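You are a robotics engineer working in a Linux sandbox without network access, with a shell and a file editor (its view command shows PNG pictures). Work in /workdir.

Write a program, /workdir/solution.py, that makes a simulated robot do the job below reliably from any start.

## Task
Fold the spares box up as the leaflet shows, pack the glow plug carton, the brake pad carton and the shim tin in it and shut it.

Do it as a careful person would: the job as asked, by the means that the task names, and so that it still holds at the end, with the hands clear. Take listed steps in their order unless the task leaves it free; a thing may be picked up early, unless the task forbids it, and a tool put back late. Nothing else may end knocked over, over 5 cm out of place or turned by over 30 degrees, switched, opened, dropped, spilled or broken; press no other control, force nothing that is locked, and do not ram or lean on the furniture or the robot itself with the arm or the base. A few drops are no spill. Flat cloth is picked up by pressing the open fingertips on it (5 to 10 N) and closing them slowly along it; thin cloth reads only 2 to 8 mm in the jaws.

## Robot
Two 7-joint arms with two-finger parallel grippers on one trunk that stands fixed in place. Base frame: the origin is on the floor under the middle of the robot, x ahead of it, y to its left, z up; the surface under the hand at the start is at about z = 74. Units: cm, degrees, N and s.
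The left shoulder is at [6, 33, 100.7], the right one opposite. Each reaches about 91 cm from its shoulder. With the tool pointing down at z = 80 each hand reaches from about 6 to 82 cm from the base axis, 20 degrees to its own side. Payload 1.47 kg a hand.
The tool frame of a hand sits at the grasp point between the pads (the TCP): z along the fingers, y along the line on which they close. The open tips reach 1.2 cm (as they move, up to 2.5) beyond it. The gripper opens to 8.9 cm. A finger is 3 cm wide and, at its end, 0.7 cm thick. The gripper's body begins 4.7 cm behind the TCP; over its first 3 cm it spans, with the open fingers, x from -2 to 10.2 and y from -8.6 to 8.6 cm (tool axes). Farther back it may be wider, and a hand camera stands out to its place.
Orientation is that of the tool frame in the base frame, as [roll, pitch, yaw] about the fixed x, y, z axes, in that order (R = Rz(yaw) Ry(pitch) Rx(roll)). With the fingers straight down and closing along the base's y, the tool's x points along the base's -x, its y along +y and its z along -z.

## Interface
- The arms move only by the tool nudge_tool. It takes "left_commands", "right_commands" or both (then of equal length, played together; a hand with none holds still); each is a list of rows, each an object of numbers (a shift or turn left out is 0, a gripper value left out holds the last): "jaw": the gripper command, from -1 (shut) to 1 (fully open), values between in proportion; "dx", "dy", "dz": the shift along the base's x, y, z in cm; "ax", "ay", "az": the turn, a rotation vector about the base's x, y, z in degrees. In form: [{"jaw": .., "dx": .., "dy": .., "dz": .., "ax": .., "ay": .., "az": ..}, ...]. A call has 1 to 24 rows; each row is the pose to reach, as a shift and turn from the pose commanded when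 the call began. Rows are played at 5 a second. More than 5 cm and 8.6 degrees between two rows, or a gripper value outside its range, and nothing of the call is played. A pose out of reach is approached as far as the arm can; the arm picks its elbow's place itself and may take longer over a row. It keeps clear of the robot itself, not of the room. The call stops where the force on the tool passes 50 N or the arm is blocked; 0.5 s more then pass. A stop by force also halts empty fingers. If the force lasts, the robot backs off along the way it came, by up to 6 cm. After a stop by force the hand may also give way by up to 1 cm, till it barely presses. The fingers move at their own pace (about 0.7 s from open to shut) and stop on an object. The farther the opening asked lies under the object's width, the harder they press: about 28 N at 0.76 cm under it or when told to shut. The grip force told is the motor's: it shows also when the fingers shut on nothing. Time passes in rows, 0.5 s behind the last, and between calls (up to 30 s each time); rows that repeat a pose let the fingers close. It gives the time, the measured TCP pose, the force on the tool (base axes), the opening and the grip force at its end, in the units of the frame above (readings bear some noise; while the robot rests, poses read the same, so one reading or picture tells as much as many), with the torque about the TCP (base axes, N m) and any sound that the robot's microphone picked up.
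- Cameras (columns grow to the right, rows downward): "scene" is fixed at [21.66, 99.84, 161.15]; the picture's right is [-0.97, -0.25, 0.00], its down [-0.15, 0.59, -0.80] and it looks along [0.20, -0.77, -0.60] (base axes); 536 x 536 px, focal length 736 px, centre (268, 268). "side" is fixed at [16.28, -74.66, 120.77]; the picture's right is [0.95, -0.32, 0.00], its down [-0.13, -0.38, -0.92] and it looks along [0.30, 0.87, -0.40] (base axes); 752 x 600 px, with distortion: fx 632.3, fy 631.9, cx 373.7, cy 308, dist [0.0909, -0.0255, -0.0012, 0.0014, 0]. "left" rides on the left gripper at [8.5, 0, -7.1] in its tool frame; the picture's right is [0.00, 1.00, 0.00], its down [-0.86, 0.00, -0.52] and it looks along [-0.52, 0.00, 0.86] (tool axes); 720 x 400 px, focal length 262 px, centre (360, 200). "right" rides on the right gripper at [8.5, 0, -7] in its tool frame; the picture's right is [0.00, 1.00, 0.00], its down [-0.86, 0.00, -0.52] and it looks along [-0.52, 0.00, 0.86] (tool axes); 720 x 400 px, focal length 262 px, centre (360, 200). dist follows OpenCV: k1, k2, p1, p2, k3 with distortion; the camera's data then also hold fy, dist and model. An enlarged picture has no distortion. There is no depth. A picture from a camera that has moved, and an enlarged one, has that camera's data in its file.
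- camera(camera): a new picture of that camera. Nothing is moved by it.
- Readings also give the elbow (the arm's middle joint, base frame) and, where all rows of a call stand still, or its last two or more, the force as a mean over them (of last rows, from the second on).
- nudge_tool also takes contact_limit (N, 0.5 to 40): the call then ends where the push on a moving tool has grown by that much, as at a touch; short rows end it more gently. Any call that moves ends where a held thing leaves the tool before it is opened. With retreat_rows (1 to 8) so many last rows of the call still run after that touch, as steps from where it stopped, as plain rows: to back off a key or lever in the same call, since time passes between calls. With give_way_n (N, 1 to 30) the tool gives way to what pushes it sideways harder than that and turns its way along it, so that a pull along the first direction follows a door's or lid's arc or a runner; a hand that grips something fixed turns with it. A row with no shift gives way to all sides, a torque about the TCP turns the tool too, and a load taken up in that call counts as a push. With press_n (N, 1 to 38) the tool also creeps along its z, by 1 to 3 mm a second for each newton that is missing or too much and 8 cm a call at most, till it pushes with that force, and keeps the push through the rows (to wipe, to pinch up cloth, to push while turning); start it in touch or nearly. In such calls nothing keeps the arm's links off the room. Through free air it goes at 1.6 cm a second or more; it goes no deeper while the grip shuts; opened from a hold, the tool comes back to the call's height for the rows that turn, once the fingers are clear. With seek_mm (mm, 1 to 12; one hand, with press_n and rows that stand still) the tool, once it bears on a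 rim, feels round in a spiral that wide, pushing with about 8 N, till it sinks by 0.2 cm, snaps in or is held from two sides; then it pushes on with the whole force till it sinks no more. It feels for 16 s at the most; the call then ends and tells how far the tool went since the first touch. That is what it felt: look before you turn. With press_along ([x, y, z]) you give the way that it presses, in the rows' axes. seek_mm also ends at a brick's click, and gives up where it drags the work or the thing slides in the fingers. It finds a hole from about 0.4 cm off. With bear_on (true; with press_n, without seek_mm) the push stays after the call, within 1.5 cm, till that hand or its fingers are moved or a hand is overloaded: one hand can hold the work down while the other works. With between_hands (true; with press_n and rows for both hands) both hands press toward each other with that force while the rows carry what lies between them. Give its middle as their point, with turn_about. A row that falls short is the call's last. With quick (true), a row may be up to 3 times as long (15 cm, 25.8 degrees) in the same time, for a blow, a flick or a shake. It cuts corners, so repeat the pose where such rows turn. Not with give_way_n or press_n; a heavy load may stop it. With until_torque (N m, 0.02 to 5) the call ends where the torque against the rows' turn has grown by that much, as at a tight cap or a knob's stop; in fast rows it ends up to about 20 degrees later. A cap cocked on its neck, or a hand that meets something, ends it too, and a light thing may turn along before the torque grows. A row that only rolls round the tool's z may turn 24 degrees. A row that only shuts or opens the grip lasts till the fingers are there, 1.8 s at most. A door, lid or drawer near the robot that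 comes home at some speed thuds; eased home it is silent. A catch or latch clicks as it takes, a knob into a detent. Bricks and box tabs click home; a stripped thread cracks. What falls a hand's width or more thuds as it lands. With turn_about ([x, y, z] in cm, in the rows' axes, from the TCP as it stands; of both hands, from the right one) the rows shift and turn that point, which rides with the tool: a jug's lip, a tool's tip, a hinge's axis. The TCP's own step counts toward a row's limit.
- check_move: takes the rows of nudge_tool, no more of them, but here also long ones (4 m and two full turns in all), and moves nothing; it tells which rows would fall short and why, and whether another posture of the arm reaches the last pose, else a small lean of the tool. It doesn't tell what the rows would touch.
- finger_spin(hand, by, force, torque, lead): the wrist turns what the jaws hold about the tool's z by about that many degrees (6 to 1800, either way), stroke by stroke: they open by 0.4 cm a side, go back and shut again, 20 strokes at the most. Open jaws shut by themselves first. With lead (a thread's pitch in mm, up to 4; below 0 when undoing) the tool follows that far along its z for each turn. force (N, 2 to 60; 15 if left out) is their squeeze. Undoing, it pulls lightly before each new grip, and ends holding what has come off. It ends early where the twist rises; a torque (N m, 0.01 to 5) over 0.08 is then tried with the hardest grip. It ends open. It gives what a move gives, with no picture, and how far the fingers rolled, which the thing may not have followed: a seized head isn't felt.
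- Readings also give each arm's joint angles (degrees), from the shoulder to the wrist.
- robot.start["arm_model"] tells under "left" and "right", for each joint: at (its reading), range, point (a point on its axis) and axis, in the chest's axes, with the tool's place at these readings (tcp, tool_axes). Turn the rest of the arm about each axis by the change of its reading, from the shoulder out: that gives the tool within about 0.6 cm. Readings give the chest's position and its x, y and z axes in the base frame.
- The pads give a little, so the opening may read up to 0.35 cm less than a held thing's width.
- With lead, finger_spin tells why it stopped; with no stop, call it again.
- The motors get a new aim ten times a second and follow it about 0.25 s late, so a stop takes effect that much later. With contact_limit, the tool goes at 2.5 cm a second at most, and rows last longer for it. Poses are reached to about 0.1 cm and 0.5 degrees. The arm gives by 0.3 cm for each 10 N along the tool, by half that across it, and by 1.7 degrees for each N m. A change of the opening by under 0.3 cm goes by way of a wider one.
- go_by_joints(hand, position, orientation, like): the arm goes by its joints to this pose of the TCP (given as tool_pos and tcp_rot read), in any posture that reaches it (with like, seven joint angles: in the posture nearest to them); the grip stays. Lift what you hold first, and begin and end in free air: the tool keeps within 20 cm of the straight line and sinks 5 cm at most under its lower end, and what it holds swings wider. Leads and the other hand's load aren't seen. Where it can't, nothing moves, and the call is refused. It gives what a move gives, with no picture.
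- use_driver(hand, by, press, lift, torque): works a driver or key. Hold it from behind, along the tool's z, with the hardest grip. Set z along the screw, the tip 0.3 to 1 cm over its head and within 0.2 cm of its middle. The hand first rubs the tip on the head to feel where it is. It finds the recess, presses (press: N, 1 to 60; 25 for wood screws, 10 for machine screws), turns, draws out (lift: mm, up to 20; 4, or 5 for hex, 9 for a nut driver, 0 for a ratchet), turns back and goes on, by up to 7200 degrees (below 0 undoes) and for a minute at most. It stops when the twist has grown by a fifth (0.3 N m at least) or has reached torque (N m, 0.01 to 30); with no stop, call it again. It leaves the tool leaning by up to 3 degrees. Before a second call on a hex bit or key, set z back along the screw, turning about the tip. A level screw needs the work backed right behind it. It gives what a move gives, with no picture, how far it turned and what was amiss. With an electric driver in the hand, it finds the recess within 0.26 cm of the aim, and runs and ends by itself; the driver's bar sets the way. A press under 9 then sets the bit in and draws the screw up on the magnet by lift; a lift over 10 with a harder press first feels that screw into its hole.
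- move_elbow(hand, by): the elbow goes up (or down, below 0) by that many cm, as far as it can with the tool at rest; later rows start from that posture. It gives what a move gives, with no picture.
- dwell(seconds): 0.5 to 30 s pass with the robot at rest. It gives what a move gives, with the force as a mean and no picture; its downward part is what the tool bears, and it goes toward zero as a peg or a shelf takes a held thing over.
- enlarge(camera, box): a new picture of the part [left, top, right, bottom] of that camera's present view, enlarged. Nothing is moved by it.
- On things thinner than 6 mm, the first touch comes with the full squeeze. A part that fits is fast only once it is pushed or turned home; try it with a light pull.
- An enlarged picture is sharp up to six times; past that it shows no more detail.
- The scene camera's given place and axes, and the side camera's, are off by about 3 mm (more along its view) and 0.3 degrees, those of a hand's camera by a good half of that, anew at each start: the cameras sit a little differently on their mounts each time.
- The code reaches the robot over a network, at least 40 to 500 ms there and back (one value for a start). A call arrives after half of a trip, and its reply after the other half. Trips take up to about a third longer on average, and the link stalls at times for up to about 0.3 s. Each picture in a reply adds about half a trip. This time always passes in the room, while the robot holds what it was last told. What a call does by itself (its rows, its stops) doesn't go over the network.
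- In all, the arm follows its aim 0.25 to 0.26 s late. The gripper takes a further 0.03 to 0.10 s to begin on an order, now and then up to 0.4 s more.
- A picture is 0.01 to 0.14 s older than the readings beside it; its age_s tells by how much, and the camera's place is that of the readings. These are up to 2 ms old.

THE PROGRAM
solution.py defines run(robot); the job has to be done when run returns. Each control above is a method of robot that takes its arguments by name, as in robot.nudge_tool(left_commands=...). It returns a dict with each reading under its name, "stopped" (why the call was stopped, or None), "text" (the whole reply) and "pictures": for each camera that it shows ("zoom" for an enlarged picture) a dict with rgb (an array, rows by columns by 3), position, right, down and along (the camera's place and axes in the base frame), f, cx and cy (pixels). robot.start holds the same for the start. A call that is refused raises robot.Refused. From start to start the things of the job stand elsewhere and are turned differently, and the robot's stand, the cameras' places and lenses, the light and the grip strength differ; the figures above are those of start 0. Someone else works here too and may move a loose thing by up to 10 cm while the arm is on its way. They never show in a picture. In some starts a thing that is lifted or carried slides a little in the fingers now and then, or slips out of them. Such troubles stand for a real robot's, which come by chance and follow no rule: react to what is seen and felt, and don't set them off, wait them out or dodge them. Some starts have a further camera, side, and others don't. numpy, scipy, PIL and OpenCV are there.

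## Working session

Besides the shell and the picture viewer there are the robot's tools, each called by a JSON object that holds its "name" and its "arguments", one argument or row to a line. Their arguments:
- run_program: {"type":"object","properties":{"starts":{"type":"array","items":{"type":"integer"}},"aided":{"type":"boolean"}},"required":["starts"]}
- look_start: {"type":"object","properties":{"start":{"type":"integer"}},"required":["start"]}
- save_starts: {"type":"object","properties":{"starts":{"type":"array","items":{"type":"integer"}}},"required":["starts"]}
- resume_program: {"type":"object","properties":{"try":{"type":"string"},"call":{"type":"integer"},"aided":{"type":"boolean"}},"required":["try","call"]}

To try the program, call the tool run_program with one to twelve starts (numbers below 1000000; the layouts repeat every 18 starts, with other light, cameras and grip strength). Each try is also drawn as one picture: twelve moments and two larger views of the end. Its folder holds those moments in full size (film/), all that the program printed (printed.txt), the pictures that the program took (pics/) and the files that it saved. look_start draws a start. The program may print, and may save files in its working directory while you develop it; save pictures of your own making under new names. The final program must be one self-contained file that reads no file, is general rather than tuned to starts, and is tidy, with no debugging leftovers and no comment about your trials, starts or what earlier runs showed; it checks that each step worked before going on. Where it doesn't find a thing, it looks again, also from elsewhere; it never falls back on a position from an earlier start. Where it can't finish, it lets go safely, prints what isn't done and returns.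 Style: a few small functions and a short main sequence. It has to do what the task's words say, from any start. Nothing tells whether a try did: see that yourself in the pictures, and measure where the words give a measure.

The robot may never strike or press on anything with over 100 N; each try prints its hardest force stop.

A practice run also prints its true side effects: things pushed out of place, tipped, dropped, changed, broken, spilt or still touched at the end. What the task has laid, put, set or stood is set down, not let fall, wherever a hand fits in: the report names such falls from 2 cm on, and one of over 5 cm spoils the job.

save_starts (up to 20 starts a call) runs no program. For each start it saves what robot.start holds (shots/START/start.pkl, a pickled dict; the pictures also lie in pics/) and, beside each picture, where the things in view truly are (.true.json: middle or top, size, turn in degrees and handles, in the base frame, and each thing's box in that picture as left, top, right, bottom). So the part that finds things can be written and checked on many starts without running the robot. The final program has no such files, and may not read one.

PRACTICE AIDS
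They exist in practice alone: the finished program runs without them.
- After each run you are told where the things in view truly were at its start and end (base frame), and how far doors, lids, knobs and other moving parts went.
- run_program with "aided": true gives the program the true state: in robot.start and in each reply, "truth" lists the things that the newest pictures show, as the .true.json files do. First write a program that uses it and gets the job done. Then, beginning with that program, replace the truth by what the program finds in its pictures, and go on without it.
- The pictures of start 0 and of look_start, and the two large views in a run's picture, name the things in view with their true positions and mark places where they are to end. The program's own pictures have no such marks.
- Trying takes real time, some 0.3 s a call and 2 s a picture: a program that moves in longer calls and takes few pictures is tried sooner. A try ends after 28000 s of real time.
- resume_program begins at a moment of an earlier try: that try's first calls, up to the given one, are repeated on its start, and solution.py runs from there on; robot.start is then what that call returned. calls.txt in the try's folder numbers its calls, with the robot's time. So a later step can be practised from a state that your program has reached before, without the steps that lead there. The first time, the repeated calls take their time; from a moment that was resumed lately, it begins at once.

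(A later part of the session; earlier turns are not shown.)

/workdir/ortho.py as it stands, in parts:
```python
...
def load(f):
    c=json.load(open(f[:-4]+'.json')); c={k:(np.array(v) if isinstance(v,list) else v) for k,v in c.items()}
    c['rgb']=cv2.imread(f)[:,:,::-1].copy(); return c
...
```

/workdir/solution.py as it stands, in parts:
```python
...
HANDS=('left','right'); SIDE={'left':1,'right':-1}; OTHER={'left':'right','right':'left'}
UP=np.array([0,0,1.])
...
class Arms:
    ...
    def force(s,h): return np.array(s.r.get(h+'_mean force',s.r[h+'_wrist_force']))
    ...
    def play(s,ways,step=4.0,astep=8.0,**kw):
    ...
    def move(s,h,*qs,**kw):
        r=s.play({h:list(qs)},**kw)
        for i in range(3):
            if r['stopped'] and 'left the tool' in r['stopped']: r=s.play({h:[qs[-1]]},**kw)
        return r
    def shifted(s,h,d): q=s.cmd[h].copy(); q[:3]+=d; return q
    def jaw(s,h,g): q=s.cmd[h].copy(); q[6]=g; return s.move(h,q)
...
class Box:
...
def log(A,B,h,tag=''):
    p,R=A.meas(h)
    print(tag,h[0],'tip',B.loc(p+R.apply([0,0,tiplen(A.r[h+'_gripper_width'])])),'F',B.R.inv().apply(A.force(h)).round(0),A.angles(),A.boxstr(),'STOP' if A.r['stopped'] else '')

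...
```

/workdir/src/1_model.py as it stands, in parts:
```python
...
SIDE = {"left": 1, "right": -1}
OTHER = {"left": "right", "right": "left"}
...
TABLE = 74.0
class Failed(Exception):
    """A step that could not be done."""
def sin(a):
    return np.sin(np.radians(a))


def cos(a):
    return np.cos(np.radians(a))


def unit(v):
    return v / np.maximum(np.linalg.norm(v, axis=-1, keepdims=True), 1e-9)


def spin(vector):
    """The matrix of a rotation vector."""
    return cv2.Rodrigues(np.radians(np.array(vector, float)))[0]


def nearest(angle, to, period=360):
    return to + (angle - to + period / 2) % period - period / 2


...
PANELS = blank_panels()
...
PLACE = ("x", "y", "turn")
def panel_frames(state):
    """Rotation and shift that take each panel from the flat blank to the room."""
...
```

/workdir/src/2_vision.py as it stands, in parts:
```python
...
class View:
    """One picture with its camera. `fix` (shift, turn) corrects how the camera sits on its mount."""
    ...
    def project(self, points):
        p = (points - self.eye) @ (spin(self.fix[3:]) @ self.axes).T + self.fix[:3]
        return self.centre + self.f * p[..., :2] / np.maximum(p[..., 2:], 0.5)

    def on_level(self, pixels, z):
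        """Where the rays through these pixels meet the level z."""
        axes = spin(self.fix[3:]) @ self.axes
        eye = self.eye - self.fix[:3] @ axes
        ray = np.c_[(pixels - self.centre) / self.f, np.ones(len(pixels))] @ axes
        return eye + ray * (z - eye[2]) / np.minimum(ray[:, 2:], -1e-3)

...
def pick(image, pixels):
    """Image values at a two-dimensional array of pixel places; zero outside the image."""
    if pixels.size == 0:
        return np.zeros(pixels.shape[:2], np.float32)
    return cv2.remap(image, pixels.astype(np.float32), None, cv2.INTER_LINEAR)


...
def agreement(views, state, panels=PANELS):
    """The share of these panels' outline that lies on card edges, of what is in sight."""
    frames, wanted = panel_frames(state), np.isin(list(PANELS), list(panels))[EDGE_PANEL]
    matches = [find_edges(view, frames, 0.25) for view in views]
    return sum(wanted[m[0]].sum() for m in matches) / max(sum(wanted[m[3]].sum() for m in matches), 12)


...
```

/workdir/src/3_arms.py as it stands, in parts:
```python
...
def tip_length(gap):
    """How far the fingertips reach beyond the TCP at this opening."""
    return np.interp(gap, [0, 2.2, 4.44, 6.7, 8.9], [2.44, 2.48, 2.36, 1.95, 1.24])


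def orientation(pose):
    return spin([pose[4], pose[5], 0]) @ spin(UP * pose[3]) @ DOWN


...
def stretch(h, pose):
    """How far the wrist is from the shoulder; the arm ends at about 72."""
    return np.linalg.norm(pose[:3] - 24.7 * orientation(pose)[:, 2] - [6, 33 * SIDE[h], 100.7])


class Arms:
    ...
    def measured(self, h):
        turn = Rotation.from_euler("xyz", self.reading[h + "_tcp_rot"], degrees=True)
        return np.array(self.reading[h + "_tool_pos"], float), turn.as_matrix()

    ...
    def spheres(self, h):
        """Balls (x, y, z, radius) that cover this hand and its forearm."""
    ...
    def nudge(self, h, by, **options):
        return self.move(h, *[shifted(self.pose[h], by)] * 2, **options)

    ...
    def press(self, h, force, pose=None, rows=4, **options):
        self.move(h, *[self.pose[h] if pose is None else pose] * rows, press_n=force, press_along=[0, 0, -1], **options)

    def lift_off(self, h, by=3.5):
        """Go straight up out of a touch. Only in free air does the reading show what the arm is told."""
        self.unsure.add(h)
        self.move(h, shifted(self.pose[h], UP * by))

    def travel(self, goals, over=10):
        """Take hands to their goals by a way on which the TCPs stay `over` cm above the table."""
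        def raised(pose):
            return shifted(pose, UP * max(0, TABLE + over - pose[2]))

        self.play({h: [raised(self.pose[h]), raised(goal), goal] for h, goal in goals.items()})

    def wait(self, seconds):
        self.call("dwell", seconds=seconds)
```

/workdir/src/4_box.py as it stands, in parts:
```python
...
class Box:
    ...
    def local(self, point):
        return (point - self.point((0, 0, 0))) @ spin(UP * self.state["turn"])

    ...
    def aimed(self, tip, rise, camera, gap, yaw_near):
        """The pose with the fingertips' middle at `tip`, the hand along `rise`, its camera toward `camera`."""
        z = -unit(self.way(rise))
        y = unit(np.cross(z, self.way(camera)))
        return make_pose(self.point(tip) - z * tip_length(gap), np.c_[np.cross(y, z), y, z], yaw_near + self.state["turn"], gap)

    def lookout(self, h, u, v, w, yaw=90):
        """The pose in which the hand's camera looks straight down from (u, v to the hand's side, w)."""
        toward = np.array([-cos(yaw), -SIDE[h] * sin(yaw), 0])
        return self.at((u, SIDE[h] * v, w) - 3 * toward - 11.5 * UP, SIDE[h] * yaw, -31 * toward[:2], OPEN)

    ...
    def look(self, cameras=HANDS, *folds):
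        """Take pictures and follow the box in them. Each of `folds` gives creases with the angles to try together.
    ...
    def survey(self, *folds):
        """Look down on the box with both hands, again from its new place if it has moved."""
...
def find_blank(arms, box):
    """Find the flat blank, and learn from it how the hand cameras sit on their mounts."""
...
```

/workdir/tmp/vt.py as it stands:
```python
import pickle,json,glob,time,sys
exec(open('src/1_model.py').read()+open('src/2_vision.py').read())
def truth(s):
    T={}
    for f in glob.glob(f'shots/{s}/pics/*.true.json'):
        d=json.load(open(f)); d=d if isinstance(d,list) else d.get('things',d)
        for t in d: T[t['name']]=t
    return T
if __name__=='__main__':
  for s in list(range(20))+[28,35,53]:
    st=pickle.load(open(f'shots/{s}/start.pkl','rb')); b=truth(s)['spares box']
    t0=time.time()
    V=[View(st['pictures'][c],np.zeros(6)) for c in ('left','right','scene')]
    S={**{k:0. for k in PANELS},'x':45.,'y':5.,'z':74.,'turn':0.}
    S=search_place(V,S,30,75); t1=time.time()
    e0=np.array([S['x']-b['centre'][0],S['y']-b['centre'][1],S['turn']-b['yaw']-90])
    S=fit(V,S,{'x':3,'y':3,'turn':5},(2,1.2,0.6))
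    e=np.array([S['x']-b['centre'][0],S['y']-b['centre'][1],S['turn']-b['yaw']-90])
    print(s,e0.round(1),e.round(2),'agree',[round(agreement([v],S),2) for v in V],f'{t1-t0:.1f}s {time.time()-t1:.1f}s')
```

```bash
cd /workdir && cat > src/5_tray.py <<'EOF'

# ---------------------------------------------------------------- folding the tray

FINGER = np.array([(1.55, 0), (1.55, -0.65), (0.8, -1.3), (-0.8, -1.3), (-1.55, -0.65), (-1.55, 0)])


def hold_down(arms, box, h, u):
    """Pin the base to the table with this hand and bring the other one beside its side wall."""
    s, worker = SIDE[h], OTHER[h]

    def holder(w):
        return box.at((u, s * 2.6, w), s * 90, (0, s * 33))

    arms.travel({k: box.at((3, SIDE[k] * 17, 10), SIDE[k] * 135) for k in HANDS}, over=12)
    for _ in range(3):
        arms.travel({h: holder(7), worker: box.at((6, -s * 14, 9), -s * 180, gap=OPEN)}, over=11)
        if box.look() < 0.8:
            break
    arms.move(h, holder(2.3))
    arms.move(h, holder(0.3), contact_limit=4, step=0.4)
    arms.press(h, 19, bear_on=True)
    for _ in range(2):
        arms.press(h, 32, shifted(arms.pose[h], arms.force(h) * [0.04, 0.055, 0]), bear_on=True)
    if arms.force(h)[2] < 20 or box.look() > 1.2:
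        raise Failed("the base is not held down")


def lift_edge(arms, box, h, crease, out, length, yaw, angle, push, first):
    """Push on the cut edge of a flat panel and lift it by friction. True if the edge came along."""
    out, way = np.array(out, float), box.way(out)

    def beside(w):
        return box.at(crease + out * (length + 0.55) + UP * w, yaw, off=-0.65 * out)

    arms.travel({h: beside(2.5)})
    arms.move(h, beside(0.7))
    arms.move(h, beside(-0.4), contact_limit=4, step=0.2)
    arms.unsure.discard(h)
    arms.nudge(h, -0.12 * UP)
    arms.move(h, shifted(arms.pose[h], -way * (0.55 + first / 30)), step=0.15)
    for _ in range(4):
        missing = first - arms.force(h) @ way
        if missing > 1.5:
            arms.nudge(h, -way * min(0.6, missing / 16), step=0.15)
    lag = arms.measured(h)[0] - arms.pose[h][:3]
    give = lag @ way
    start = shifted(arms.pose[h], way * give + UP * lag[2])

    def arc(a, load=1):
        sunk = load * give * np.interp(a, [0, 20], [1, push / first])
        return shifted(start, way * ((length - sunk) * cos(a) - length) + UP * (length - load * push * 0.028) * sin(a))

    arms.move(h, *[arc(a) for a in (0, 1, 2, 4, *np.linspace(6, angle, 15))])
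    came = np.linalg.norm(arms.force(h)) > 0.35 * push
    free = shifted(arc(angle, 0), 0.3 * UP)
    arms.move(h, shifted(free, way * 0.6), shifted(free, way * (length * (1 - cos(angle)) + 1.2)), step=1)
    return came


def overfold_side(arms, box, h, u, angle):
    """Go under a side wall's raised edge and fold it far over, so that it springs back to upright."""
    s = SIDE[h]

    def at(x, w, lean=15):
        return box.at((u, s * (7.65 + x), w), s * 180, (0, s * lean), off=(0, -0.65 * s, 0))

    def arc(a):
        return at(3.5 * cos(a) + 0.15 * sin(a), 0.15 + 3.5 * sin(a) - 0.15 * cos(a), np.interp(a, [20, 60], [10, 15]))

    arms.move(h, at(5.2, 3.5, 10), at(5.2, 0.4, 10), at(4, 0.4, 10), *[arc(a) for a in np.linspace(20, angle, 12)], arc(angle))
    for _ in range(2):
        if np.linalg.norm(arms.force(h)) < 25:
            arms.nudge(h, arc(angle)[:3] - arms.measured(h)[0])
    arms.wait(12)
    arms.move(h, *[at(3.5 * cos(a) + 0.4, 3.5 * sin(a) + 0.4) for a in np.arange(angle - 10, 80, -15)], at(2.2, 3.8), at(2.5, 7))


def look_over_side(arms, box, h):
    arms.travel({h: box.lookout(h, 0, 5.5, 27, 180)}, over=12)
    box.look(HANDS, {h + " side": range(0, 100, 10)})


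def raise_side(arms, box, h, u):
    s, side = SIDE[h], h + " side"
    for angle in (150, 153, 156, 158):
        if box.state[side] > 12 or lift_edge(arms, box, h, (u, s * 7.65, 0), (0, s, 0), 4.35, s * 180, 48, 17, 17):
            arms.travel({h: box.at((u, s * 13.5, 3.5), s * 180)}, over=0 if box.state[side] <= 12 else 10)
            overfold_side(arms, box, h, u, angle)
        look_over_side(arms, box, h)
        if box.state[side] > 82:
            return
    raise Failed(f"the {side} does not stand")


def pinch_ear(arms, box, h, end, angle):
    """Sweep an ear round with one pad and pinch it against its side wall, so that it springs back to square."""
    s = SIDE[h]
    finger = FINGER * [1, s]

    def at(a, gap=None, w=1.4, clear=0):
        along, behind = np.array([end * cos(a), -s * sin(a)]), np.array([end * sin(a), s * cos(a)])
        weight = np.exp(-4 * finger @ behind)
        touch = weight @ finger / weight.sum()
        pad = (6.8 * end, 7.65 * s) + along * (3.6 - touch @ along) + behind * (0.15 + clear - (finger @ behind).min())
        gap = gap or 7.85 - s * pad[1]
        return box.at((pad[0], pad[1] + s * gap / 2, w), s * 180, gap=gap)

    arms.travel({h: at(0, 5.5, 7, 2)}, over=9)
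    arms.move(h, at(0, 5.5, clear=2), *[at(a, 5.5) for a in np.linspace(0, 115, 12)])
    arms.move(h, at(120, 4.6), at(125, 3.9), *[at(a) for a in np.linspace(130, angle, 4)])
    arms.wait(1)
    arms.move(h, at(130, 4), at(110, 5.5), at(95, 5.5), at(80, 5.5), at(75, 5.5, 7))


def ear_angle(box, view, ear):
    """The angle at which the ear's upper cut edge shows as a dark line on the card."""
    a, b = PANELS[ear][2][1:3]
    line, k = np.linspace(a, b, 12)[3:], list(PANELS).index(ear)

    def darkness(angle):
        R, t = (part[k] for part in panel_frames({**box.state, ear: angle}))
        white = pick(view.white, view.project((line + np.array([-0.45, 0, 0.45])[:, None, None] * UP) @ R.T + t))
        return (np.minimum(white[0], white[2]) - white[1]).mean()

    return max(range(0, 130, 2), key=darkness)


def fold_ears(arms, box, h):
    ears = {h + " back ear": 1, h + " front ear": -1}
    for angle in (163, 166, 168):
        for ear, end in ears.items():
            if box.state[ear] < 78:
                pinch_ear(arms, box, h, end, angle)
                box.state[ear] = 90
        look_over_side(arms, box, h)
        box.state.update({ear: ear_angle(box, box.views[HANDS.index(h)], ear) for ear in ears})
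        if min(box.state[ear] for ear in ears) >= 78:
            return
    raise Failed(f"the {h} ears do not stay in")


def stand_front(arms, box, h):
    """Go under the raised inner wall with the finger's narrow side and push the front wall upright."""
    def at(u, w, lean):
        return box.at((u, 0, w), SIDE[h] * 180, (-lean, 0), off=(1.55, 0, 0))

    arms.travel({h: at(-17.3, 4.5, 6)}, over=7)
    arms.move(h, at(-17.3, 0.45, 6))
    arms.move(h, at(-15, 0.45, 6), at(-13.3, 0.55, 8), at(-12.4, 0.6, 8), at(-11.6, 1.2, 10), at(-10.7, 1.9, 12),
              at(-9.3, 2.7, 12), at(-8, 3.2, 10), at(-6.9, 3.4, 8), step=0.4)
    arms.wait(5)
    arms.move(h, at(-9, 3.6, 10), at(-13, 5, 15))


def roll_front(arms, box, h):
    """Roll the inner wall over the ears and down into the tray."""
    def at(u, w):
        return box.at((u, 0, w), SIDE[h] * 90, (-15, 0), off=(0.65, 0, 0))

    arms.move(h, at(-13.5, 5))
    arms.move(h, at(-10.5, 5.2), at(-7.5, 6.1), at(-6, 6.4), at(-4.6, 6.1), at(-3.3, 5), at(-3.1, 3.8), at(-3.3, 2.7), step=0.4)
    arms.wait(5)
    arms.move(h, at(-3.5, 5), at(-5, 7), at(-8, 8.5))


def pinch_front(arms, box, h):
    """Gather the front and inner walls between the jaws and close them. True if they have come together."""
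    def at(u, w, lean, gap):
        return box.at((u, 0, w), SIDE[h] * 90, (-lean, 0), gap, (-gap / 2, 0, 0))

    arms.move(h, at(-11.5, 8.5, 22, 6), at(-11.5, 2.6, 22, 6))
    arms.move(h, at(-9.5, 2.9, 22, 6), at(-8.3, 3.5, 24, 6), at(-7.1, 3.9, 26, 6), at(-7.1, 3.9, 27, 4), at(-7.1, 3.2, 18, 3.6),
              at(-7.2, 2.3, 8, 3), at(-7.2, 1.8, 0, 2.2), step=0.4)
    arms.move(h, at(-7.25, 1.9, 0, 1.4), *[at(-6.8, 2, 0, 0)] * 3, step=0.4)
    for _ in range(6):
        if arms.width(h) > 1.5:
            arms.nudge(h, 0.15 * UP)
    together = 0.8 < arms.width(h) < 1.5
    arms.jaw(h, 3)
    arms.move(h, at(-8.3, 8, 0, 3))
    return together


def press_front(arms, box, h):
    """Press on the front wall's top, which drives the tabs into their slots."""
    arms.travel({h: box.at((-6.75, 0, 6), SIDE[h] * 90)}, over=9)
    arms.move(h, box.at((-6.75, 0, 4), SIDE[h] * 90), contact_limit=4, step=0.3)
    arms.press(h, 24, rows=8)
    arms.lift_off(h)


def lock_front(arms, box, h):
    folds = {"front": range(0, 95, 15), "top": (0, 50, 90)}, {"inner": range(0, 95, 15)}
    for _ in range(4):
        if box.state["front"] < 25:
            if box.state["inner"] < 10:
                lift_edge(arms, box, h, (-11.8, 0, 0), (-1, 0, 0), 4.47, SIDE[h] * 90, 70, 19, 10)
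                box.look(HANDS, {"inner": range(0, 50, 10)})
            if box.state["inner"] < 10:
                continue
            stand_front(arms, box, h)
        else:
            arms.travel({h: box.at((-15, 0, 5), SIDE[h] * 90, (-15, 0))}, over=12)
        roll_front(arms, box, h)
        arms.clicks = 0
        if pinch_front(arms, box, h):
            for _ in range(2):
                press_front(arms, box, h)
                if arms.clicks:
                    box.state.update(front=90, top=90, inner=90)
                    return
        arms.travel({h: box.lookout(h, -8, 6, 28)}, over=12)
        box.look(HANDS, *folds)
    raise Failed("the front wall is not locked")

EOF
cat > src/6_lid.py <<'EOF'

# ---------------------------------------------------------------- the back wall and the lid

LID_FOLDS = {"back": range(20, 91, 10), "lid": range(0, 71, 10)}


def lid_axes(back, lid):
    """The middle of the lid's crease, the way along the lid, and the way out of its inner face."""
    e = back + lid
    return np.array([7.15 + 4.3 * cos(back), 0, 0.15 + 4.3 * sin(back)]), np.array([cos(e), 0, sin(e)]), np.array([-sin(e), 0, cos(e)])


def handy_place(box):
    """A place on the blank's own strip of table where both hands get round the box best."""
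    def cost(state):
        def away(h, u, v):
            return np.linalg.norm((spin(UP * state["turn"]) @ (u, v, 0))[:2] + (state["x"] - 6, state["y"] - 33 * SIDE[h]))

        far, near = max(away(h, 27, 34 * SIDE[h]) for h in HANDS), min(away(h, -22, 0) for h in HANDS)
        moved = np.hypot(state["x"] - box.state["x"], state["y"] - box.state["y"])
        return max(far - 65, 0) + max(20 - near, 0) + 0.4 * moved + 0.01 * abs(state["turn"] - box.state["turn"])

    return min(({**box.state, **dict(zip("xy", box.point((u, 0, 0)))), "turn": turn}
                for u in range(-7, 5) for turn in range(-20, 21, 2)), key=cost)


def raise_back(arms, box):
    """Lift the tray by its front wall, put a finger under the lid, set the tray down and fold the back wall up."""
    h = min(HANDS, key=lambda k: stretch(k, box.at((16, SIDE[k] * 9, 4), 0, (0, SIDE[k] * 50))))
    s, grip = SIDE[h], OTHER[h]

    def pinch(w, gap):
        return box.at((-6.8, -s * 3.3, w), -s * 90, (0, -s * 31), gap)

    def under(v, w=3.6):
        return box.at((16, s * v, w), s * 90, (0, s * 50))

    def behind(back, lid, along, v, yaw, lean):
        crease, a, n = lid_axes(back, lid)
        return box.at(crease + a * along - n * 1.45 + (0, s * v, 0), s * yaw, (lean[0], s * lean[1]))

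    for _ in range(3):
        arms.travel({grip: pinch(8, 3), h: under(18, 8)}, over=11)
        if box.look() < 0.8:
            break
    arms.move(grip, pinch(2, 3), step=1.5)
    if not 0.7 < arms.jaw(grip, 0) < 1.3:
        raise Failed("the front wall is not in the jaws")
    if arms.move(grip, pinch(8.5, 0), step=1.5, carrying=True):
        raise Failed("the tray slipped from the jaws")
    arms.move(h, under(16), under(9.3), step=2)
    arms.move(grip, pinch(2, 0), step=1)
    way = [behind(35, 0, 6, 9.3, 90, (0, 50)), behind(60, 0, 6, 9.3, 90, (0, 50)), behind(86, 0, 6.5, 9.3, 135, (5, 48)),
           behind(90, 20, 7.5, 7, 180, (10, 45)), behind(90, 42, 8, 5.5, 180, (15, 42))]
    arms.move(h, *way, step=0.8)
    arms.wait(6)
    arms.move(h, *way[3:1:-1], behind(45, 12, 6, 9.3, 90, (0, 50)), behind(35, 12, 6, 16, 90, (0, 50)), step=1.5)
    arms.move(h, box.at((6, s * 24, 16), s * 90, (0, s * 31)))
    here, there, way = box.state, handy_place(box), []
    for share in np.linspace(0, 1, 7):
        box.state = {**here, **{k: here[k] + share * (there[k] - here[k]) for k in PLACE}, "back": 44, "lid": 20}
        way.append(pinch(2, 0))
    arms.move(grip, *way, step=1)
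    arms.jaw(grip, 3)
    arms.move(grip, pinch(8, 3))


def crease_wings(arms, box):
    """Pinch both wings and bend each in. They spring half way back, and will later press on the side walls."""
    crease, a, n = lid_axes(box.state["back"], box.state["lid"])

    def at(h, angle, gap, off=0):
        side = np.array([0, SIDE[h], 0])
        out = side * cos(angle) + n * sin(angle)
        rise = a * cos(35) + out * sin(35)
        return box.aimed(crease + side * 7.2 + a * 8 + out * 2.2 + rise * off, rise, -out, gap, SIDE[h] * (90 + angle))

    arms.travel({h: at(h, box.state[h + " wing"], 5, 7) for h in HANDS}, over=22)
    arms.play({h: [at(h, box.state[h + " wing"], 5), at(h, box.state[h + " wing"], 5)] for h in HANDS}, step=2)
    arms.play({h: [at(h, box.state[h + " wing"], 0)] for h in HANDS})
    if all(0.12 < arms.width(h) < 0.7 for h in HANDS):
        for h in HANDS:
            arms.move(h, *[at(h, t, 0) for t in (*np.linspace(box.state[h + " wing"], 100, 14), 100, 100, *np.linspace(100, 55, 7))])
            box.state[h + " wing"] = 55
    for off in (0, 7):
        arms.play({h: [at(h, box.state[h + " wing"], 2, off)] for h in HANDS})


def lower_lid(arms, box):
    """Take the lid's edges in the open jaws from both sides, squeeze the wings and lead them in between the side walls."""
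    def both(*stages, **options):
        def at(h, back, lid, v, along, tilt=35, off=0):
            crease, a, n = lid_axes(back, lid)
            side, camera, top = np.array([0, SIDE[h], 0]), np.array([cos(tilt), 0, -sin(tilt)]), np.array([sin(tilt), 0, cos(tilt)])
            upper = crease + a * along - n * (0.15 + 1.55 * abs(camera @ n) + off) + side * (v - 2.12)
            return box.aimed(upper - 1.06 * (top - side), top + side, camera, 3, SIDE[h] * 180)

        arms.play({h: [at(h, *stage) for stage in stages] for h in HANDS}, **options)

    rest = box.state["back"], box.state["lid"]
    tilt = np.clip(90 - sum(rest), 10, 30)
    arms.travel({h: box.at((12, SIDE[h] * 17, 14), SIDE[h] * 180, (0, SIDE[h] * 40), 3) for h in HANDS}, over=18)
    both((*rest, 15, 11, tilt, 2), (*rest, 8.6, 11, tilt, 2))
    both(*[stage for stage in ((62, 28, 8.6, 10.5, 25), (78, 32, 8.6, 9.7)) if sum(stage[:2]) > sum(rest)], (86, 36, 8.5, 9), step=0.7)
    box.state.update({"back": 80, "lid": 42})
    box.look(HANDS, {"back": (70, 80, 90), "lid": (35, 45)})
    both((86, 36, 8.5, 9), (86, 36, 6.8, 9), (91, 45, 6.8, 9), (91, 55, 6.8, 9), *[(91, 64, 6.8, 9)] * 2, (91, 64, 8, 9), step=0.5)
    both((91, 64, 11, 9, 35, 4), step=1)
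    box.state.update({"back": 90, "lid": 61, "left wing": 88, "right wing": 88})


def flap_point(slope, flap, r):
    """The point of the flap's outer face `r` from its crease, with the lid `slope` degrees ajar."""
    b = flap - slope
    return np.array([7.15 - 13.35 * cos(slope) - r * cos(b) - 0.15 * sin(b), 0, 4.45 + 13.35 * sin(slope) - r * sin(b) + 0.15 * cos(b)])


def tuck_flap(arms, box, h):
    """With the other hand behind the box, crease the flap, then lead it in behind the front wall with the lid."""
    s, backer = SIDE[h], OTHER[h]
    slope = 180 - box.state["back"] - box.state["lid"]

    def behind(u, w):
        return box.at((u, -s * 0.6, w), -s * 90, (0, -s * 20))

    def on_edge(slope, flap, lean, push):
        return box.at(flap_point(slope, flap, 3.55) + (push, 0, 0), s * 90, (lean, 0), off=(0.65, 0, 0.9))

    def round_corner(slope, flap, r, gap, off=0):
        return box.at(flap_point(slope, flap, r), s * 90, (-40, 0), gap, (-gap / 2, 0, -off))

    def on_lid(slope, lean, up=0):
        return box.at((7.15 - 11.1 * cos(slope), 0, 4.58 + 11.1 * sin(slope) + up), s * 90, (-lean, 0), 2.7, (1.35, 0, 0))

    arms.travel({backer: behind(10.5, 9), h: on_edge(slope, 0, 15, -3)}, over=19)
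    arms.move(backer, behind(10, 2.2), behind(8.65, 2.2), step=1.5)
    if box.state["flap"] < 35:
        arms.move(h, on_edge(slope, 0, 15, -1), on_edge(slope, 0, 15, 0), step=0.5)
        arms.move(h, *[on_edge(slope - sunk, flap, lean, 0.4) for sunk, flap, lean in
                       ((1, 12, 15), (2, 25, 15), (2, 45, 10), (2, 70, 0), (2, 90, -5))], step=0.3)
        arms.move(h, shifted(arms.pose[h], box.way((-3, 0, 0.5))), shifted(arms.pose[h], box.way((-6, 0, 3))), step=1)
        box.look(HANDS, {"lid": range(50, 71, 5), "flap": range(0, 91, 15)})
        slope = 180 - box.state["back"] - box.state["lid"]
    arms.move(h, round_corner(slope, 40, 2.3, 4.7, 2.5))
    arms.move(h, *[round_corner(slope, flap, 2.3, 4.7) for flap in (40, 60, 80, 100)], step=0.5)
    arms.move(h, *[round_corner(slope - 2, 100, 2.3, gap) for gap in (4, 3.3, 2.7, 2.7)], step=0.5)
    arms.move(h, round_corner(22, 110, 2.2, 2.7), round_corner(17, 110, 2.1, 2.7), round_corner(11.5, 110, 2.1, 2.7),
              on_lid(11, 38), on_lid(8.5, 28), on_lid(5.5, 18), on_lid(3.5, 11), step=0.3)
    arms.play({h: [on_lid(3.5, 11, 5)] * 2, backer: [behind(10, 2.2), behind(10, 9)]})
    box.state.update(back=89, lid=87, flap=90)


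def press_lid(arms, box, h):
    """Press the lid flush, with a fingertip that also covers the front wall. Gives the height at which it stopped."""
    s = SIDE[h]
    arms.travel({h: box.at((-5.6, 0, 7), s * 180), OTHER[h]: box.lookout(OTHER[h], 4, 14, 30)}, over=11)
    arms.move(h, box.at((-5.6, 0, 4), s * 180), contact_limit=12, step=0.3)
    height = box.local(arms.measured(h)[0])[2] - tip_length(0)
    arms.lift_off(h)
    return height

EOF
cat > src/7_pack.py <<'EOF'

# ---------------------------------------------------------------- packing

SPARES = {"glow plug carton": (5.2, 3.2), "brake pad carton": (5.6, 3.6), "shim tin": (4.1, 4.1)}
SLOTS = {"glow plug carton": ((-1.5, -4), (-2.4, -3.3)), "brake pad carton": ((-1.3, 4), (-2.3, 3.3)), "shim tin": ((3.2, 0),)}
HEIGHT = 1.8


def painted(view, name):
    """The pixels that have this spare's colour."""
    r, g, b = np.moveaxis(np.log(view.rgb + 6), 2, 0)
    bright = view.rgb.max(2) > np.percentile(view.rgb.max(2), 60)
    red, blue = r - g - np.median((r - g)[bright]), b - g - np.median((b - g)[bright])
    rule = {"glow plug carton": (red > 0.3) & (blue > -0.1), "brake pad carton": (red < -0.25) & (blue < -0.55 * red - 0.02),
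            "shim tin": (red < -0.2) & (blue > -0.55 * red + 0.1)}
    return rule[name].astype(np.uint8)


def footprint(name, place):
    """The corners of a spare that stands at (x, y, turn)."""
    length, width = SPARES[name]
    if name == "shim tin":
        corners = [(length / 2 * cos(a), length / 2 * sin(a), 0) for a in range(0, 360, 20)]
    else:
        corners = np.array([(1, 1, 0), (1, -1, 0), (-1, -1, 0), (-1, 1, 0)]) * (length / 2, width / 2, 0)
    return corners @ spin(UP * place[2]).T + (place[0], place[1], TABLE)


def spot_spare(view, name, near):
    """Where the patch of this spare's colour and size lies that is nearest to `near`; None if there is none."""
    mask = cv2.morphologyEx(cv2.morphologyEx(painted(view, name), cv2.MORPH_OPEN, np.ones((2, 2))), cv2.MORPH_CLOSE, np.ones((9, 9)))
    places = []
    for contour in cv2.findContours(mask, cv2.RETR_EXTERNAL, cv2.CHAIN_APPROX_NONE)[0]:
        flat = view.on_level(contour[:, 0], TABLE + 1.3)[:, :2].astype(np.float32)
        middle, sides, turn = cv2.minAreaRect(flat)
        if 5 < cv2.contourArea(cv2.convexHull(flat)) < 42 and 1.6 < min(sides) and max(sides) < 9 and np.hypot(*(middle - near[:2])) < 48:
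            places.append(np.array([*middle, turn if sides[0] > sides[1] else turn + 90]))
    return min(places, key=lambda place: np.hypot(*(place - near)[:2]), default=None)


def fit_spare(view, name, place):
    """Fit the spare's shape to what differs from the ground around it."""
    def shape(place, grow=0):
        base = footprint(name, place)
        base += grow * unit(base - base.mean(0))
        hull = cv2.convexHull(view.project(np.r_[base, base + HEIGHT * UP]).astype(np.float32))
        return cv2.fillConvexPoly(np.zeros(view.tint.shape, np.uint8), np.round(hull * 16).astype(np.int32), 1, cv2.LINE_8, 4) > 0

    hue = np.log(view.rgb[..., ::2] + 6) - np.log(view.rgb[..., 1:2] + 6)
    ground = np.median(hue[shape(place, 2.2) & ~shape(place, 1)], axis=0)
    score = np.clip(np.linalg.norm(hue - ground, axis=2) / 0.06 - 2, -1, 0.4) * view.clear
    score[painted(view, name) > 0] = 1
    for size in (0.4, 0.2, 0.1, 0.05):
        steps = np.r_[np.zeros((1, 3)), np.diag([size, size, 20 * size]), -np.diag([size, size, 20 * size])]
        for _ in range(4):
            place = max(place + steps, key=lambda trial: score[shape(trial)].sum())
    return place


def spot_spares(box):
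    """The places of the spares that show in the box's last pictures, each from the camera most nearly above it."""
    found = {}
    for name in SPARES:
        seen = [(place, view) for view in box.views if (place := spot_spare(view, name, box.point((0, 0, 0)))) is not None]
        if seen:
            place, view = min(seen, key=lambda p: np.hypot(*(p[0] - p[1].eye)[:2]) + np.hypot(*(p[0] - box.point((0, 0, 0)))[:2]))
            found[name] = fit_spare(view, name, place)
    return found


def room_at(point, spares):
    """How far a point of the table is from the nearest of these spares."""
    return min((-cv2.pointPolygonTest(footprint(name, place)[:, :2].astype(np.float32), tuple(map(float, point[:2])), True)
                for name, place in spares.items()), default=99)


def packed(box, place):
    u, v, _ = box.local(np.array([*place[:2], TABLE]))
    return abs(u) < 5.5 and abs(v) < 6.3


def park(box, h):
    y = SIDE[h] * max(42, SIDE[h] * box.state["y"] + 28)
    return np.array([33, y, TABLE + 28, 135 * SIDE[h], 0, 0, OPEN])


def grasp_pose(h, point, yaw, gap, lean=0.0):
    """The fingertips at `point`, the hand leaning about the line on which they close."""
    tilt = spin(UP * yaw) @ (0, lean, 0)
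    return np.array([*(point + spin(tilt) @ UP * tip_length(gap)), yaw, *tilt[:2], gap])


def plan_grasp(box, h, name, place, others):
    """The way to take a spare with most room for the fingers and least lean: (which of its slots, yaw, lean)."""
    def cost(plan):
        k, yaw, lean = plan
        ends = [(*place[:2], TABLE) + spin(UP * yaw) @ (x, y * (SPARES[name][k] / 2 + 1.6), 0) for x in (-1, 1) for y in (-1, 1)]
        wall = min(max(abs(box.local(end)[:2]) - (8.5, 7.8)) for end in ends)
        room = min(wall, *[room_at(end, others) for end in ends])
        far = stretch(h, grasp_pose(h, (*place[:2], TABLE + 8), yaw, 0, lean))
        return 9 * max(1.2 - room, 0) + 3 * max(far - 67, 0) + abs(lean) / 5 + k + abs(yaw - 110 * SIDE[h]) / 100

    turns = [(0, a) for a in range(0, 180, 15)] if name == "shim tin" else [(0, place[2] + 90), (1, place[2])]
    return min(((k, nearest(yaw, 130 * SIDE[h], 180), lean) for k, yaw in turns for lean in range(-24, 25, 6)), key=cost)


def pack_spare(arms, box, name, spares):
    """Take one spare from the table and set it down in the tray."""
    place, others = spares[name], {k: p for k, p in spares.items() if k != name}
    h = "left" if place[1] > 0 else "right"
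    arms.travel({OTHER[h]: park(box, OTHER[h])}, over=24)
    for over in (24, 0, 0, 0):
        k, yaw, lean = plan_grasp(box, h, name, place, others)
        width = SPARES[name][k]
        arms.travel({h: grasp_pose(h, (*place[:2], TABLE + 7), yaw, width + 2.2, lean)}, over=over)
        view, before = box.view(h), place
        place = spot_spare(view, name, np.array([*place[:2], TABLE]))
        if place is None:
            raise Failed(f"the {name} is no longer there")
        place = fit_spare(view, name, place)
        if np.hypot(*(place - before)[:2]) < 1.2:
            break
    yaw = yaw if name == "shim tin" else nearest(place[2], yaw, 90)
    low = TABLE + 0.35 + 1.55 * abs(sin(lean))
    arms.move(h, grasp_pose(h, (*place[:2], TABLE + 3), yaw, width + 2.2, lean))
    arms.move(h, grasp_pose(h, (*place[:2], low), yaw, width + 2.2, lean), contact_limit=6, step=0.5)
    if abs(arms.jaw(h, 0) - width) > 0.5:
        raise Failed(f"the {name} is not in the jaws")
    low = arms.measured(h)[0][2] - tip_length(width) * cos(lean)

    def over_slot(w):
        point = box.point((*SLOTS[name][k], low - TABLE + 0.3 + w))
        return shifted(grasp_pose(h, point, box.state["turn"] + 90 * SIDE[h], width, lean), gap=0)

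    lifted = shifted(arms.pose[h], UP * 6.3)
    if arms.move(h, lifted, over_slot(6), step=2.5, carrying=True) or arms.width(h) < width - 1:
        raise Failed(f"the {name} slipped from the jaws")
    arms.move(h, over_slot(-0.5), contact_limit=4, step=0.5, carrying=True)
    arms.jaw(h, width + 0.9)
    arms.lift_off(h, 8)


def pack(arms, box):
    for _ in range(8):
        box.survey(LID_FOLDS)
        spares = spot_spares(box)
        todo = [name for name in SPARES if name not in spares or not packed(box, spares[name])]
        if not todo:
            return
        pack_spare(arms, box, todo[0], spares)
    raise Failed("not all is packed")

EOF
cat > src/8_main.py <<'EOF'

# ---------------------------------------------------------------- the job

def clear_spot(box, h, spares):
    """The place along a side wall at which the finger has most room beside the blank."""
    return max((2, 0.5, 3.5, -1, -2.5), key=lambda u: min(room_at(box.point((u, SIDE[h] * 13.5, 0)), spares), 2.2))


def run(robot):
    arms = Arms(robot)
    box = Box(arms)
    find_blank(arms, box)
    spares = spot_spares(box)
    first = "right" if box.point((-20, 0, 0))[1] > 0 else "left"
    second = OTHER[first]
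    for h in (first, second):
        u = clear_spot(box, h, spares)
        hold_down(arms, box, OTHER[h], u - 1)
        raise_side(arms, box, h, u)
        if h == second:
            fold_ears(arms, box, h)
        arms.lift_off(OTHER[h])
    hold_down(arms, box, second, 3.4)
    fold_ears(arms, box, first)
    lock_front(arms, box, first)
    arms.lift_off(second)
    raise_back(arms, box)
    pack(arms, box)
    crease_wings(arms, box)
    box.survey(LID_FOLDS, {"left wing": range(0, 91, 15)}, {"right wing": range(0, 91, 15)})
    lower_lid(arms, box)
    box.survey({"back": (80, 90), "lid": range(40, 81, 5)})
    h = "right" if box.point((-20, 0, 0))[1] > 0 else "left"
    tuck_flap(arms, box, h)
    box.survey({"lid": range(60, 91, 5), "flap": (0, 30, 60, 90)})
    print(press_lid(arms, box, h))
    box.survey({"lid": range(60, 91, 5), "flap": (0, 30, 60, 90)})
EOF
cat > dev.py <<'EOF'

# ======== development wrapper ========
import sys, pickle, time, traceback
np.set_printoptions(precision=2, suppress=True, linewidth=200)
SHORT={'left side':'LS','right side':'RS','left front ear':'LF','right front ear':'RF','left back ear':'LB','right back ear':'RB','front wall':'FW','wall top':'WT','inner wall':'IW','back wall':'BW','lid':'LID','left lid wing':'LW','right lid wing':'RW','lid flap':'FL'}
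MINE={'left side':'LS','right side':'RS','left front ear':'LF','right front ear':'RF','left back ear':'LB','right back ear':'RB','front':'FW','top':'WT','inner':'IW','back':'BW','lid':'LID','left wing':'LW','right wing':'RW','flap':'FL'}
class DEV: T={}; last={}; box=None; n=0; looks=0; log=open('log.txt','w'); lastbox=None; pics=[]; t=0
def L(*a,show=False):
    print(*a,file=DEV.log,flush=True)
    if show: print(*a)
def where():
    f=sys._getframe(2); names=[]
    while f:
        if f.f_code.co_name not in ('play','move','nudge','jaw','press','lift_off','travel','call','wait','both','_call','_play','<lambda>','<listcomp>','attempt','_look','survey'): names.append(f'{f.f_code.co_name}:{f.f_lineno}')
        f=f.f_back
    return names[0]
def truth_note(r):
    for t in r.get('truth',[]): DEV.T[t['name']]=t
    now={v:DEV.T['spares box '+k]['now'] for k,v in SHORT.items() if 'spares box '+k in DEV.T}
    ch={k:v for k,v in now.items() if abs(v-DEV.last.get(k,0))>1.4}; DEV.last.update(ch)
    s=' '.join(f'{k}={v:.0f}' for k,v in ch.items())
    b=DEV.T.get('spares box')
    if b:
        k=(b['centre'][0],b['centre'][1],b['yaw']+90,b['tilt'])
        if DEV.lastbox is None or np.abs(np.subtract(k,DEV.lastbox)*[1,1,.15,.15]).max()>0.19: s+=f' box{k}'; DEV.lastbox=k
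    return s
class Spy:
    def __init__(s,robot): s.r=robot; s.start=robot.start; s.Refused=robot.Refused; truth_note(robot.start)
    def __getattr__(s,name):
        def f(**k):
            DEV.n+=1; r=getattr(s.r,name)(**k); DEV.t=r.get('time_s',DEV.t)
            if name=='camera':
                for t in r.get('truth',[]): DEV.T[t['name']]=t
            return r
        return f
def balls(p):
    half=p[6]/2
    H=np.array([(0,half+.5,0.8,1.6),(0,-half-.5,0.8,1.6),(0,3.6+half*.75,-4,1.7),(0,-3.6-half*.75,-4,1.7),(0,2.7,-6.8,2.6),(0,-2.7,-6.8,2.6),(0,2.2,-11,3),(0,-2.2,-11,3),(-4.2,0,-10,2.3),(8.6,0,-8,2.2),(5.5,0,-11.5,1),(0,0,-18,4.3),(0,0,-25,5)])
    return p[:3]+H[:,:3]@orientation(p).T,H[:,3]
_rows=Arms.rows
def rows_(s,ways,step):
    R=_rows(s,ways,step); gap=99; far=0; near=99
    for row in R:
        P={**s.pose,**dict(zip(ways,row))}
        (a,ra),(b,rb)=balls(P['left']),balls(P['right'])
        gap=min(gap,(np.linalg.norm(a[:,None]-b,axis=2)-ra[:,None]-rb).min()); far=max(far,*[stretch(h,P[h]) for h in ways])
    DEV.warn=(f' GAP{gap:.1f}' if gap<1 else '')+(f' FAR{far:.0f}' if far>69 else '')
    return R
Arms.rows=rows_
_call=Arms.call
def call_(s,name,**k):
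    w=where() if False else None
    _call(s,name,**k); r=s.reading; B=DEV.box; out=[]
    f=sys._getframe(1)
    while f.f_code.co_name in ('play','move','nudge','jaw','press','lift_off','travel','wait','both','survey'): f=f.f_back
    for h in HANDS:
        F=B.local(s.force(h)+B.point((0,0,0)))
        if h+'_commands' in k or (np.linalg.norm(F)>2.5 and F[2]<25):
            p,R=s.measured(h); t=B.local(p+R[:,2]*tip_length(s.width(h)))
            out.append(f'{h[0]}({t[0]:.1f},{t[1]:.1f},{t[2]:.1f})'+(f'F({F[0]:.0f},{F[1]:.0f},{F[2]:.0f})' if np.linalg.norm(F)>2 else '')+(f'w{s.width(h):.2f}' if abs(s.width(h)-s.pose[h][6])>0.15 else ''))
    extra=[l[:150] for l in r['text'].split('\n') if 'heard' in l or 'short by' in l or 'blocked' in l]
    st=r['stopped'] or ''
    L(DEV.n,f'{f.f_code.co_name}',*out,truth_note(r),getattr(DEV,'warn',''),('STOP:'+st[11:75]) if st else '',*extra); DEV.warn=''
Arms.call=call_
_view=Box.view
def view_(s,camera,picture=None):
    picture=picture or s.arms.robot.camera(camera=camera)['pictures'][camera]
    v=_view(s,camera,picture); v.rec=(camera,picture,[x for h in HANDS if h!=camera for x in s.arms.spheres(h)]); DEV.pics.append(v.rec); return v
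Box.view=view_
def compare(s,names):
    b=DEV.T.get('spares box'); S=s.state
    now={v:DEV.T['spares box '+k]['now'] for k,v in SHORT.items() if 'spares box '+k in DEV.T}
    e=f"err({S['x']-b['centre'][0]:.2f},{S['y']-b['centre'][1]:.2f},{S['turn']-b['yaw']-90:.1f})" if b else f"at({S['x']:.1f},{S['y']:.1f},{S['turn']:.0f})"
    return e+' '+' '.join(f"{MINE[k]}={S[k]:.0f}"+(f"/{now[MINE[k]]:.0f}" if MINE[k] in now else '') for k in names)
_look=Box.look
def look_(s,cameras=HANDS,*folds):
    before=dict(s.state); DEV.pics=[]; t0=time.process_time(); DEV.looks+=1
    try: return _look(s,cameras,*folds)
    finally:
        pickle.dump(dict(pics=DEV.pics,before=before,after=s.state,folds=folds,fix=s.fix,truth=dict(DEV.T)),open(f'look{DEV.looks:02d}.pkl','wb'))
        L(DEV.n,f'LOOK{DEV.looks}',compare(s,[k for c in folds for k in c]),'agree',[round(float(agreement([v],s.state)),2) for v in s.views],f'{time.process_time()-t0:.1f}s')
Box.look=look_
_init=Box.__init__
def init_(s,arms): _init(s,arms); DEV.box=s
Box.__init__=init_
def spy(name,after):
    g=globals()[name]
    def f(*a,**k):
        r=g(*a,**k); after(r,*a); return r
    globals()[name]=f
def item_err(name,p):
    t=DEV.T.get(name)
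    return f"{name[:4]} {p}"+(f" err({p[0]-t['centre'][0]:.2f},{p[1]-t['centre'][1]:.2f},{nearest(p[2]-t['yaw'],0,180):.0f})" if t else '')
spy('find_blank',lambda r,a,b:L(DEV.n,'BLANK',compare(b,[]),f"z{b.state['z']:.2f}",b.fix['left'],b.fix['right']))
spy('ear_angle',lambda r,b,v,e:L('  ear',e,r))
spy('fit_spare',lambda r,v,n,p:L('  fit',item_err(n,r),'from',p))
spy('plan_grasp',lambda r,*a:L('  plan',r))
def mark(name):
    g=globals()[name]
    def f(*a,**k):
        pickle.dump(dict(state=DEV.box.state,fix=DEV.box.fix,pose=DEV.box.arms.pose,unsure=DEV.box.arms.unsure),open(f'mark{DEV.n:03d}_{name}.pkl','wb'))
        L(f'== {name} {[x for x in a if isinstance(x,(str,int,float))]} call {DEV.n} t={DEV.t}'); return g(*a,**k)
    globals()[name]=f
for _n in ('hold_down','raise_side','fold_ears','lock_front','raise_back','pack','pack_spare','crease_wings','lower_lid','tuck_flap','press_lid'): mark(_n)
def restore(robot,d):
    arms=Arms(robot); box=Box(arms); box.state=d['state']; box.fix={k:np.array(v) for k,v in d['fix'].items()}
    arms.pose={k:np.array(v) for k,v in d['pose'].items()}; arms.unsure=set(d['unsure']); return arms,box
_run=run
def run(robot):
    t0=time.time()
    try: (globals().get('experiment') or _run)(Spy(robot))
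    except Exception: L(traceback.format_exc()[-700:],show=True)
    L(f'END real {time.time()-t0:.0f}s',' '.join(f'{k}={v:.0f}' for k,v in DEV.last.items()),show=True)
EOF
cat > build.sh <<'EOF'
#!/bin/bash
cd /workdir; cat src/*.py > solution.py
[ "$1" = dev ] && cat dev.py >> solution.py
[ -n "$2" ] && cat $2 >> solution.py
python3 -m py_compile solution.py
EOF
chmod +x build.sh; ./build.sh dev
cat > tmp/vt5.py <<'EOF'
import glob
exec(''.join(open(f).read() for f in sorted(glob.glob('src/*.py'))))
exec('import pickle,json\ndef truth'+open('tmp/vt.py').read().split("if __name__")[0].split('def truth')[1])
for s in list(range(20))+[28,35,53]:
    st=pickle.load(open(f'shots/{s}/start.pkl','rb')); T=truth(s); b=T['spares box']; out=[]
    for c in HANDS:
        v=View(st['pictures'][c],np.zeros(6))
        for n in SPARES:
            p=spot_spare(v,n,np.array(b['centre'])); t=T.get(n)
            px=v.project(np.array(t['centre'])) if t else (-1,-1); vis=15<px[0]<705 and 15<px[1]<385
            if p is None: out.append(f'{c[0]}-{n[:2]} '+('MISS' if vis else '-')); continue
            p=fit_spare(v,n,p); e=p[:2]-t['centre'][:2]
            out.append(f"{c[0]}-{n[:2]} {np.hypot(*e):.1f}"+(f"/{nearest(p[2]-t['yaw'],0,180):.0f}" if n[0]!='s' else '')+('' if vis else '*'))
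    print(s,*out,sep='  ')
EOF
python3 tmp/vt5.py
```

```text
0  l-gl -  l-br MISS  l-sh -  r-gl -  r-br 0.7/-0  r-sh 0.4
1  l-gl 0.3/-0  l-br 0.3/-1  l-sh 1.8  r-gl MISS  r-br 0.4/2  r-sh 0.2
2  l-gl -  l-br 0.2/0*  l-sh -  r-gl 0.2/-0  r-br 0.1/2  r-sh 0.3
3  l-gl 0.2/-1  l-br 0.3/2  l-sh 0.5  r-gl 0.5/0  r-br 0.6/1  r-sh 0.2
4  l-gl 0.1/-0  l-br 0.1/0  l-sh -  r-gl 0.3/-1  r-br 0.2/-0  r-sh 0.3
5  l-gl -  l-br 0.1/-1*  l-sh -  r-gl -  r-br -  r-sh -
6  l-gl 0.3/-1  l-br MISS  l-sh -  r-gl 0.2/-1  r-br 0.2/0  r-sh 0.1
7  l-gl 0.1/-0  l-br 0.5/32*  l-sh 0.6  r-gl 0.2/0  r-br -  r-sh 0.3
8  l-gl 0.1/-0  l-br 0.3/-1  l-sh 1.6  r-gl 0.3/-1  r-br 0.3/2  r-sh 0.2*
9  l-gl MISS  l-br -  l-sh 0.3  r-gl 0.2/-0  r-br -  r-sh 0.1
10  l-gl 0.2/0  l-br 0.1/-1  l-sh 0.5  r-gl 0.4/0  r-br 0.6/-1  r-sh 0.8
11  l-gl -  l-br 0.3/0  l-sh -  r-gl -  r-br 0.2/1  r-sh 0.4
12  l-gl -  l-br 0.0/1  l-sh -  r-gl 0.2/0  r-br 0.2/-2  r-sh 0.2
13  l-gl MISS  l-br 0.5/-0  l-sh -  r-gl 0.3/-1  r-br 0.2/1  r-sh 0.2
14  l-gl 0.1/-1  l-br -  l-sh -  r-gl 0.3/-1  r-br -  r-sh 0.1
15  l-gl 0.1/1  l-br 0.1/1  l-sh 0.2  r-gl 0.0/-1  r-br 0.2/-1  r-sh MISS
16  l-gl 0.4/-1  l-br 0.4/-0  l-sh 0.4  r-gl -  r-br 0.0/0  r-sh 0.2
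17  l-gl 0.4/0  l-br MISS  l-sh MISS  r-gl -  r-br -  r-sh MISS
18  l-gl -  l-br 0.4/-1  l-sh -  r-gl 1.7/-86*  r-br 0.4/-0  r-sh 0.1
19  l-gl 0.7/-1  l-br 0.3/-1  l-sh -  r-gl 0.1/0  r-br 0.4/1  r-sh 0.1
28  l-gl 0.4/0  l-br 0.1/-2  l-sh 0.9  r-gl 0.2/-0  r-br 0.3/-0  r-sh 0.7
35  l-gl 0.1/1  l-br 0.3/-0  l-sh MISS  r-gl 0.6/-1  r-br 0.7/0  r-sh 1.0
53  l-gl 0.1/1  l-br 0.2/2  l-sh MISS  r-gl 0.3/-0  r-br 0.5/1  r-sh 1.1
```

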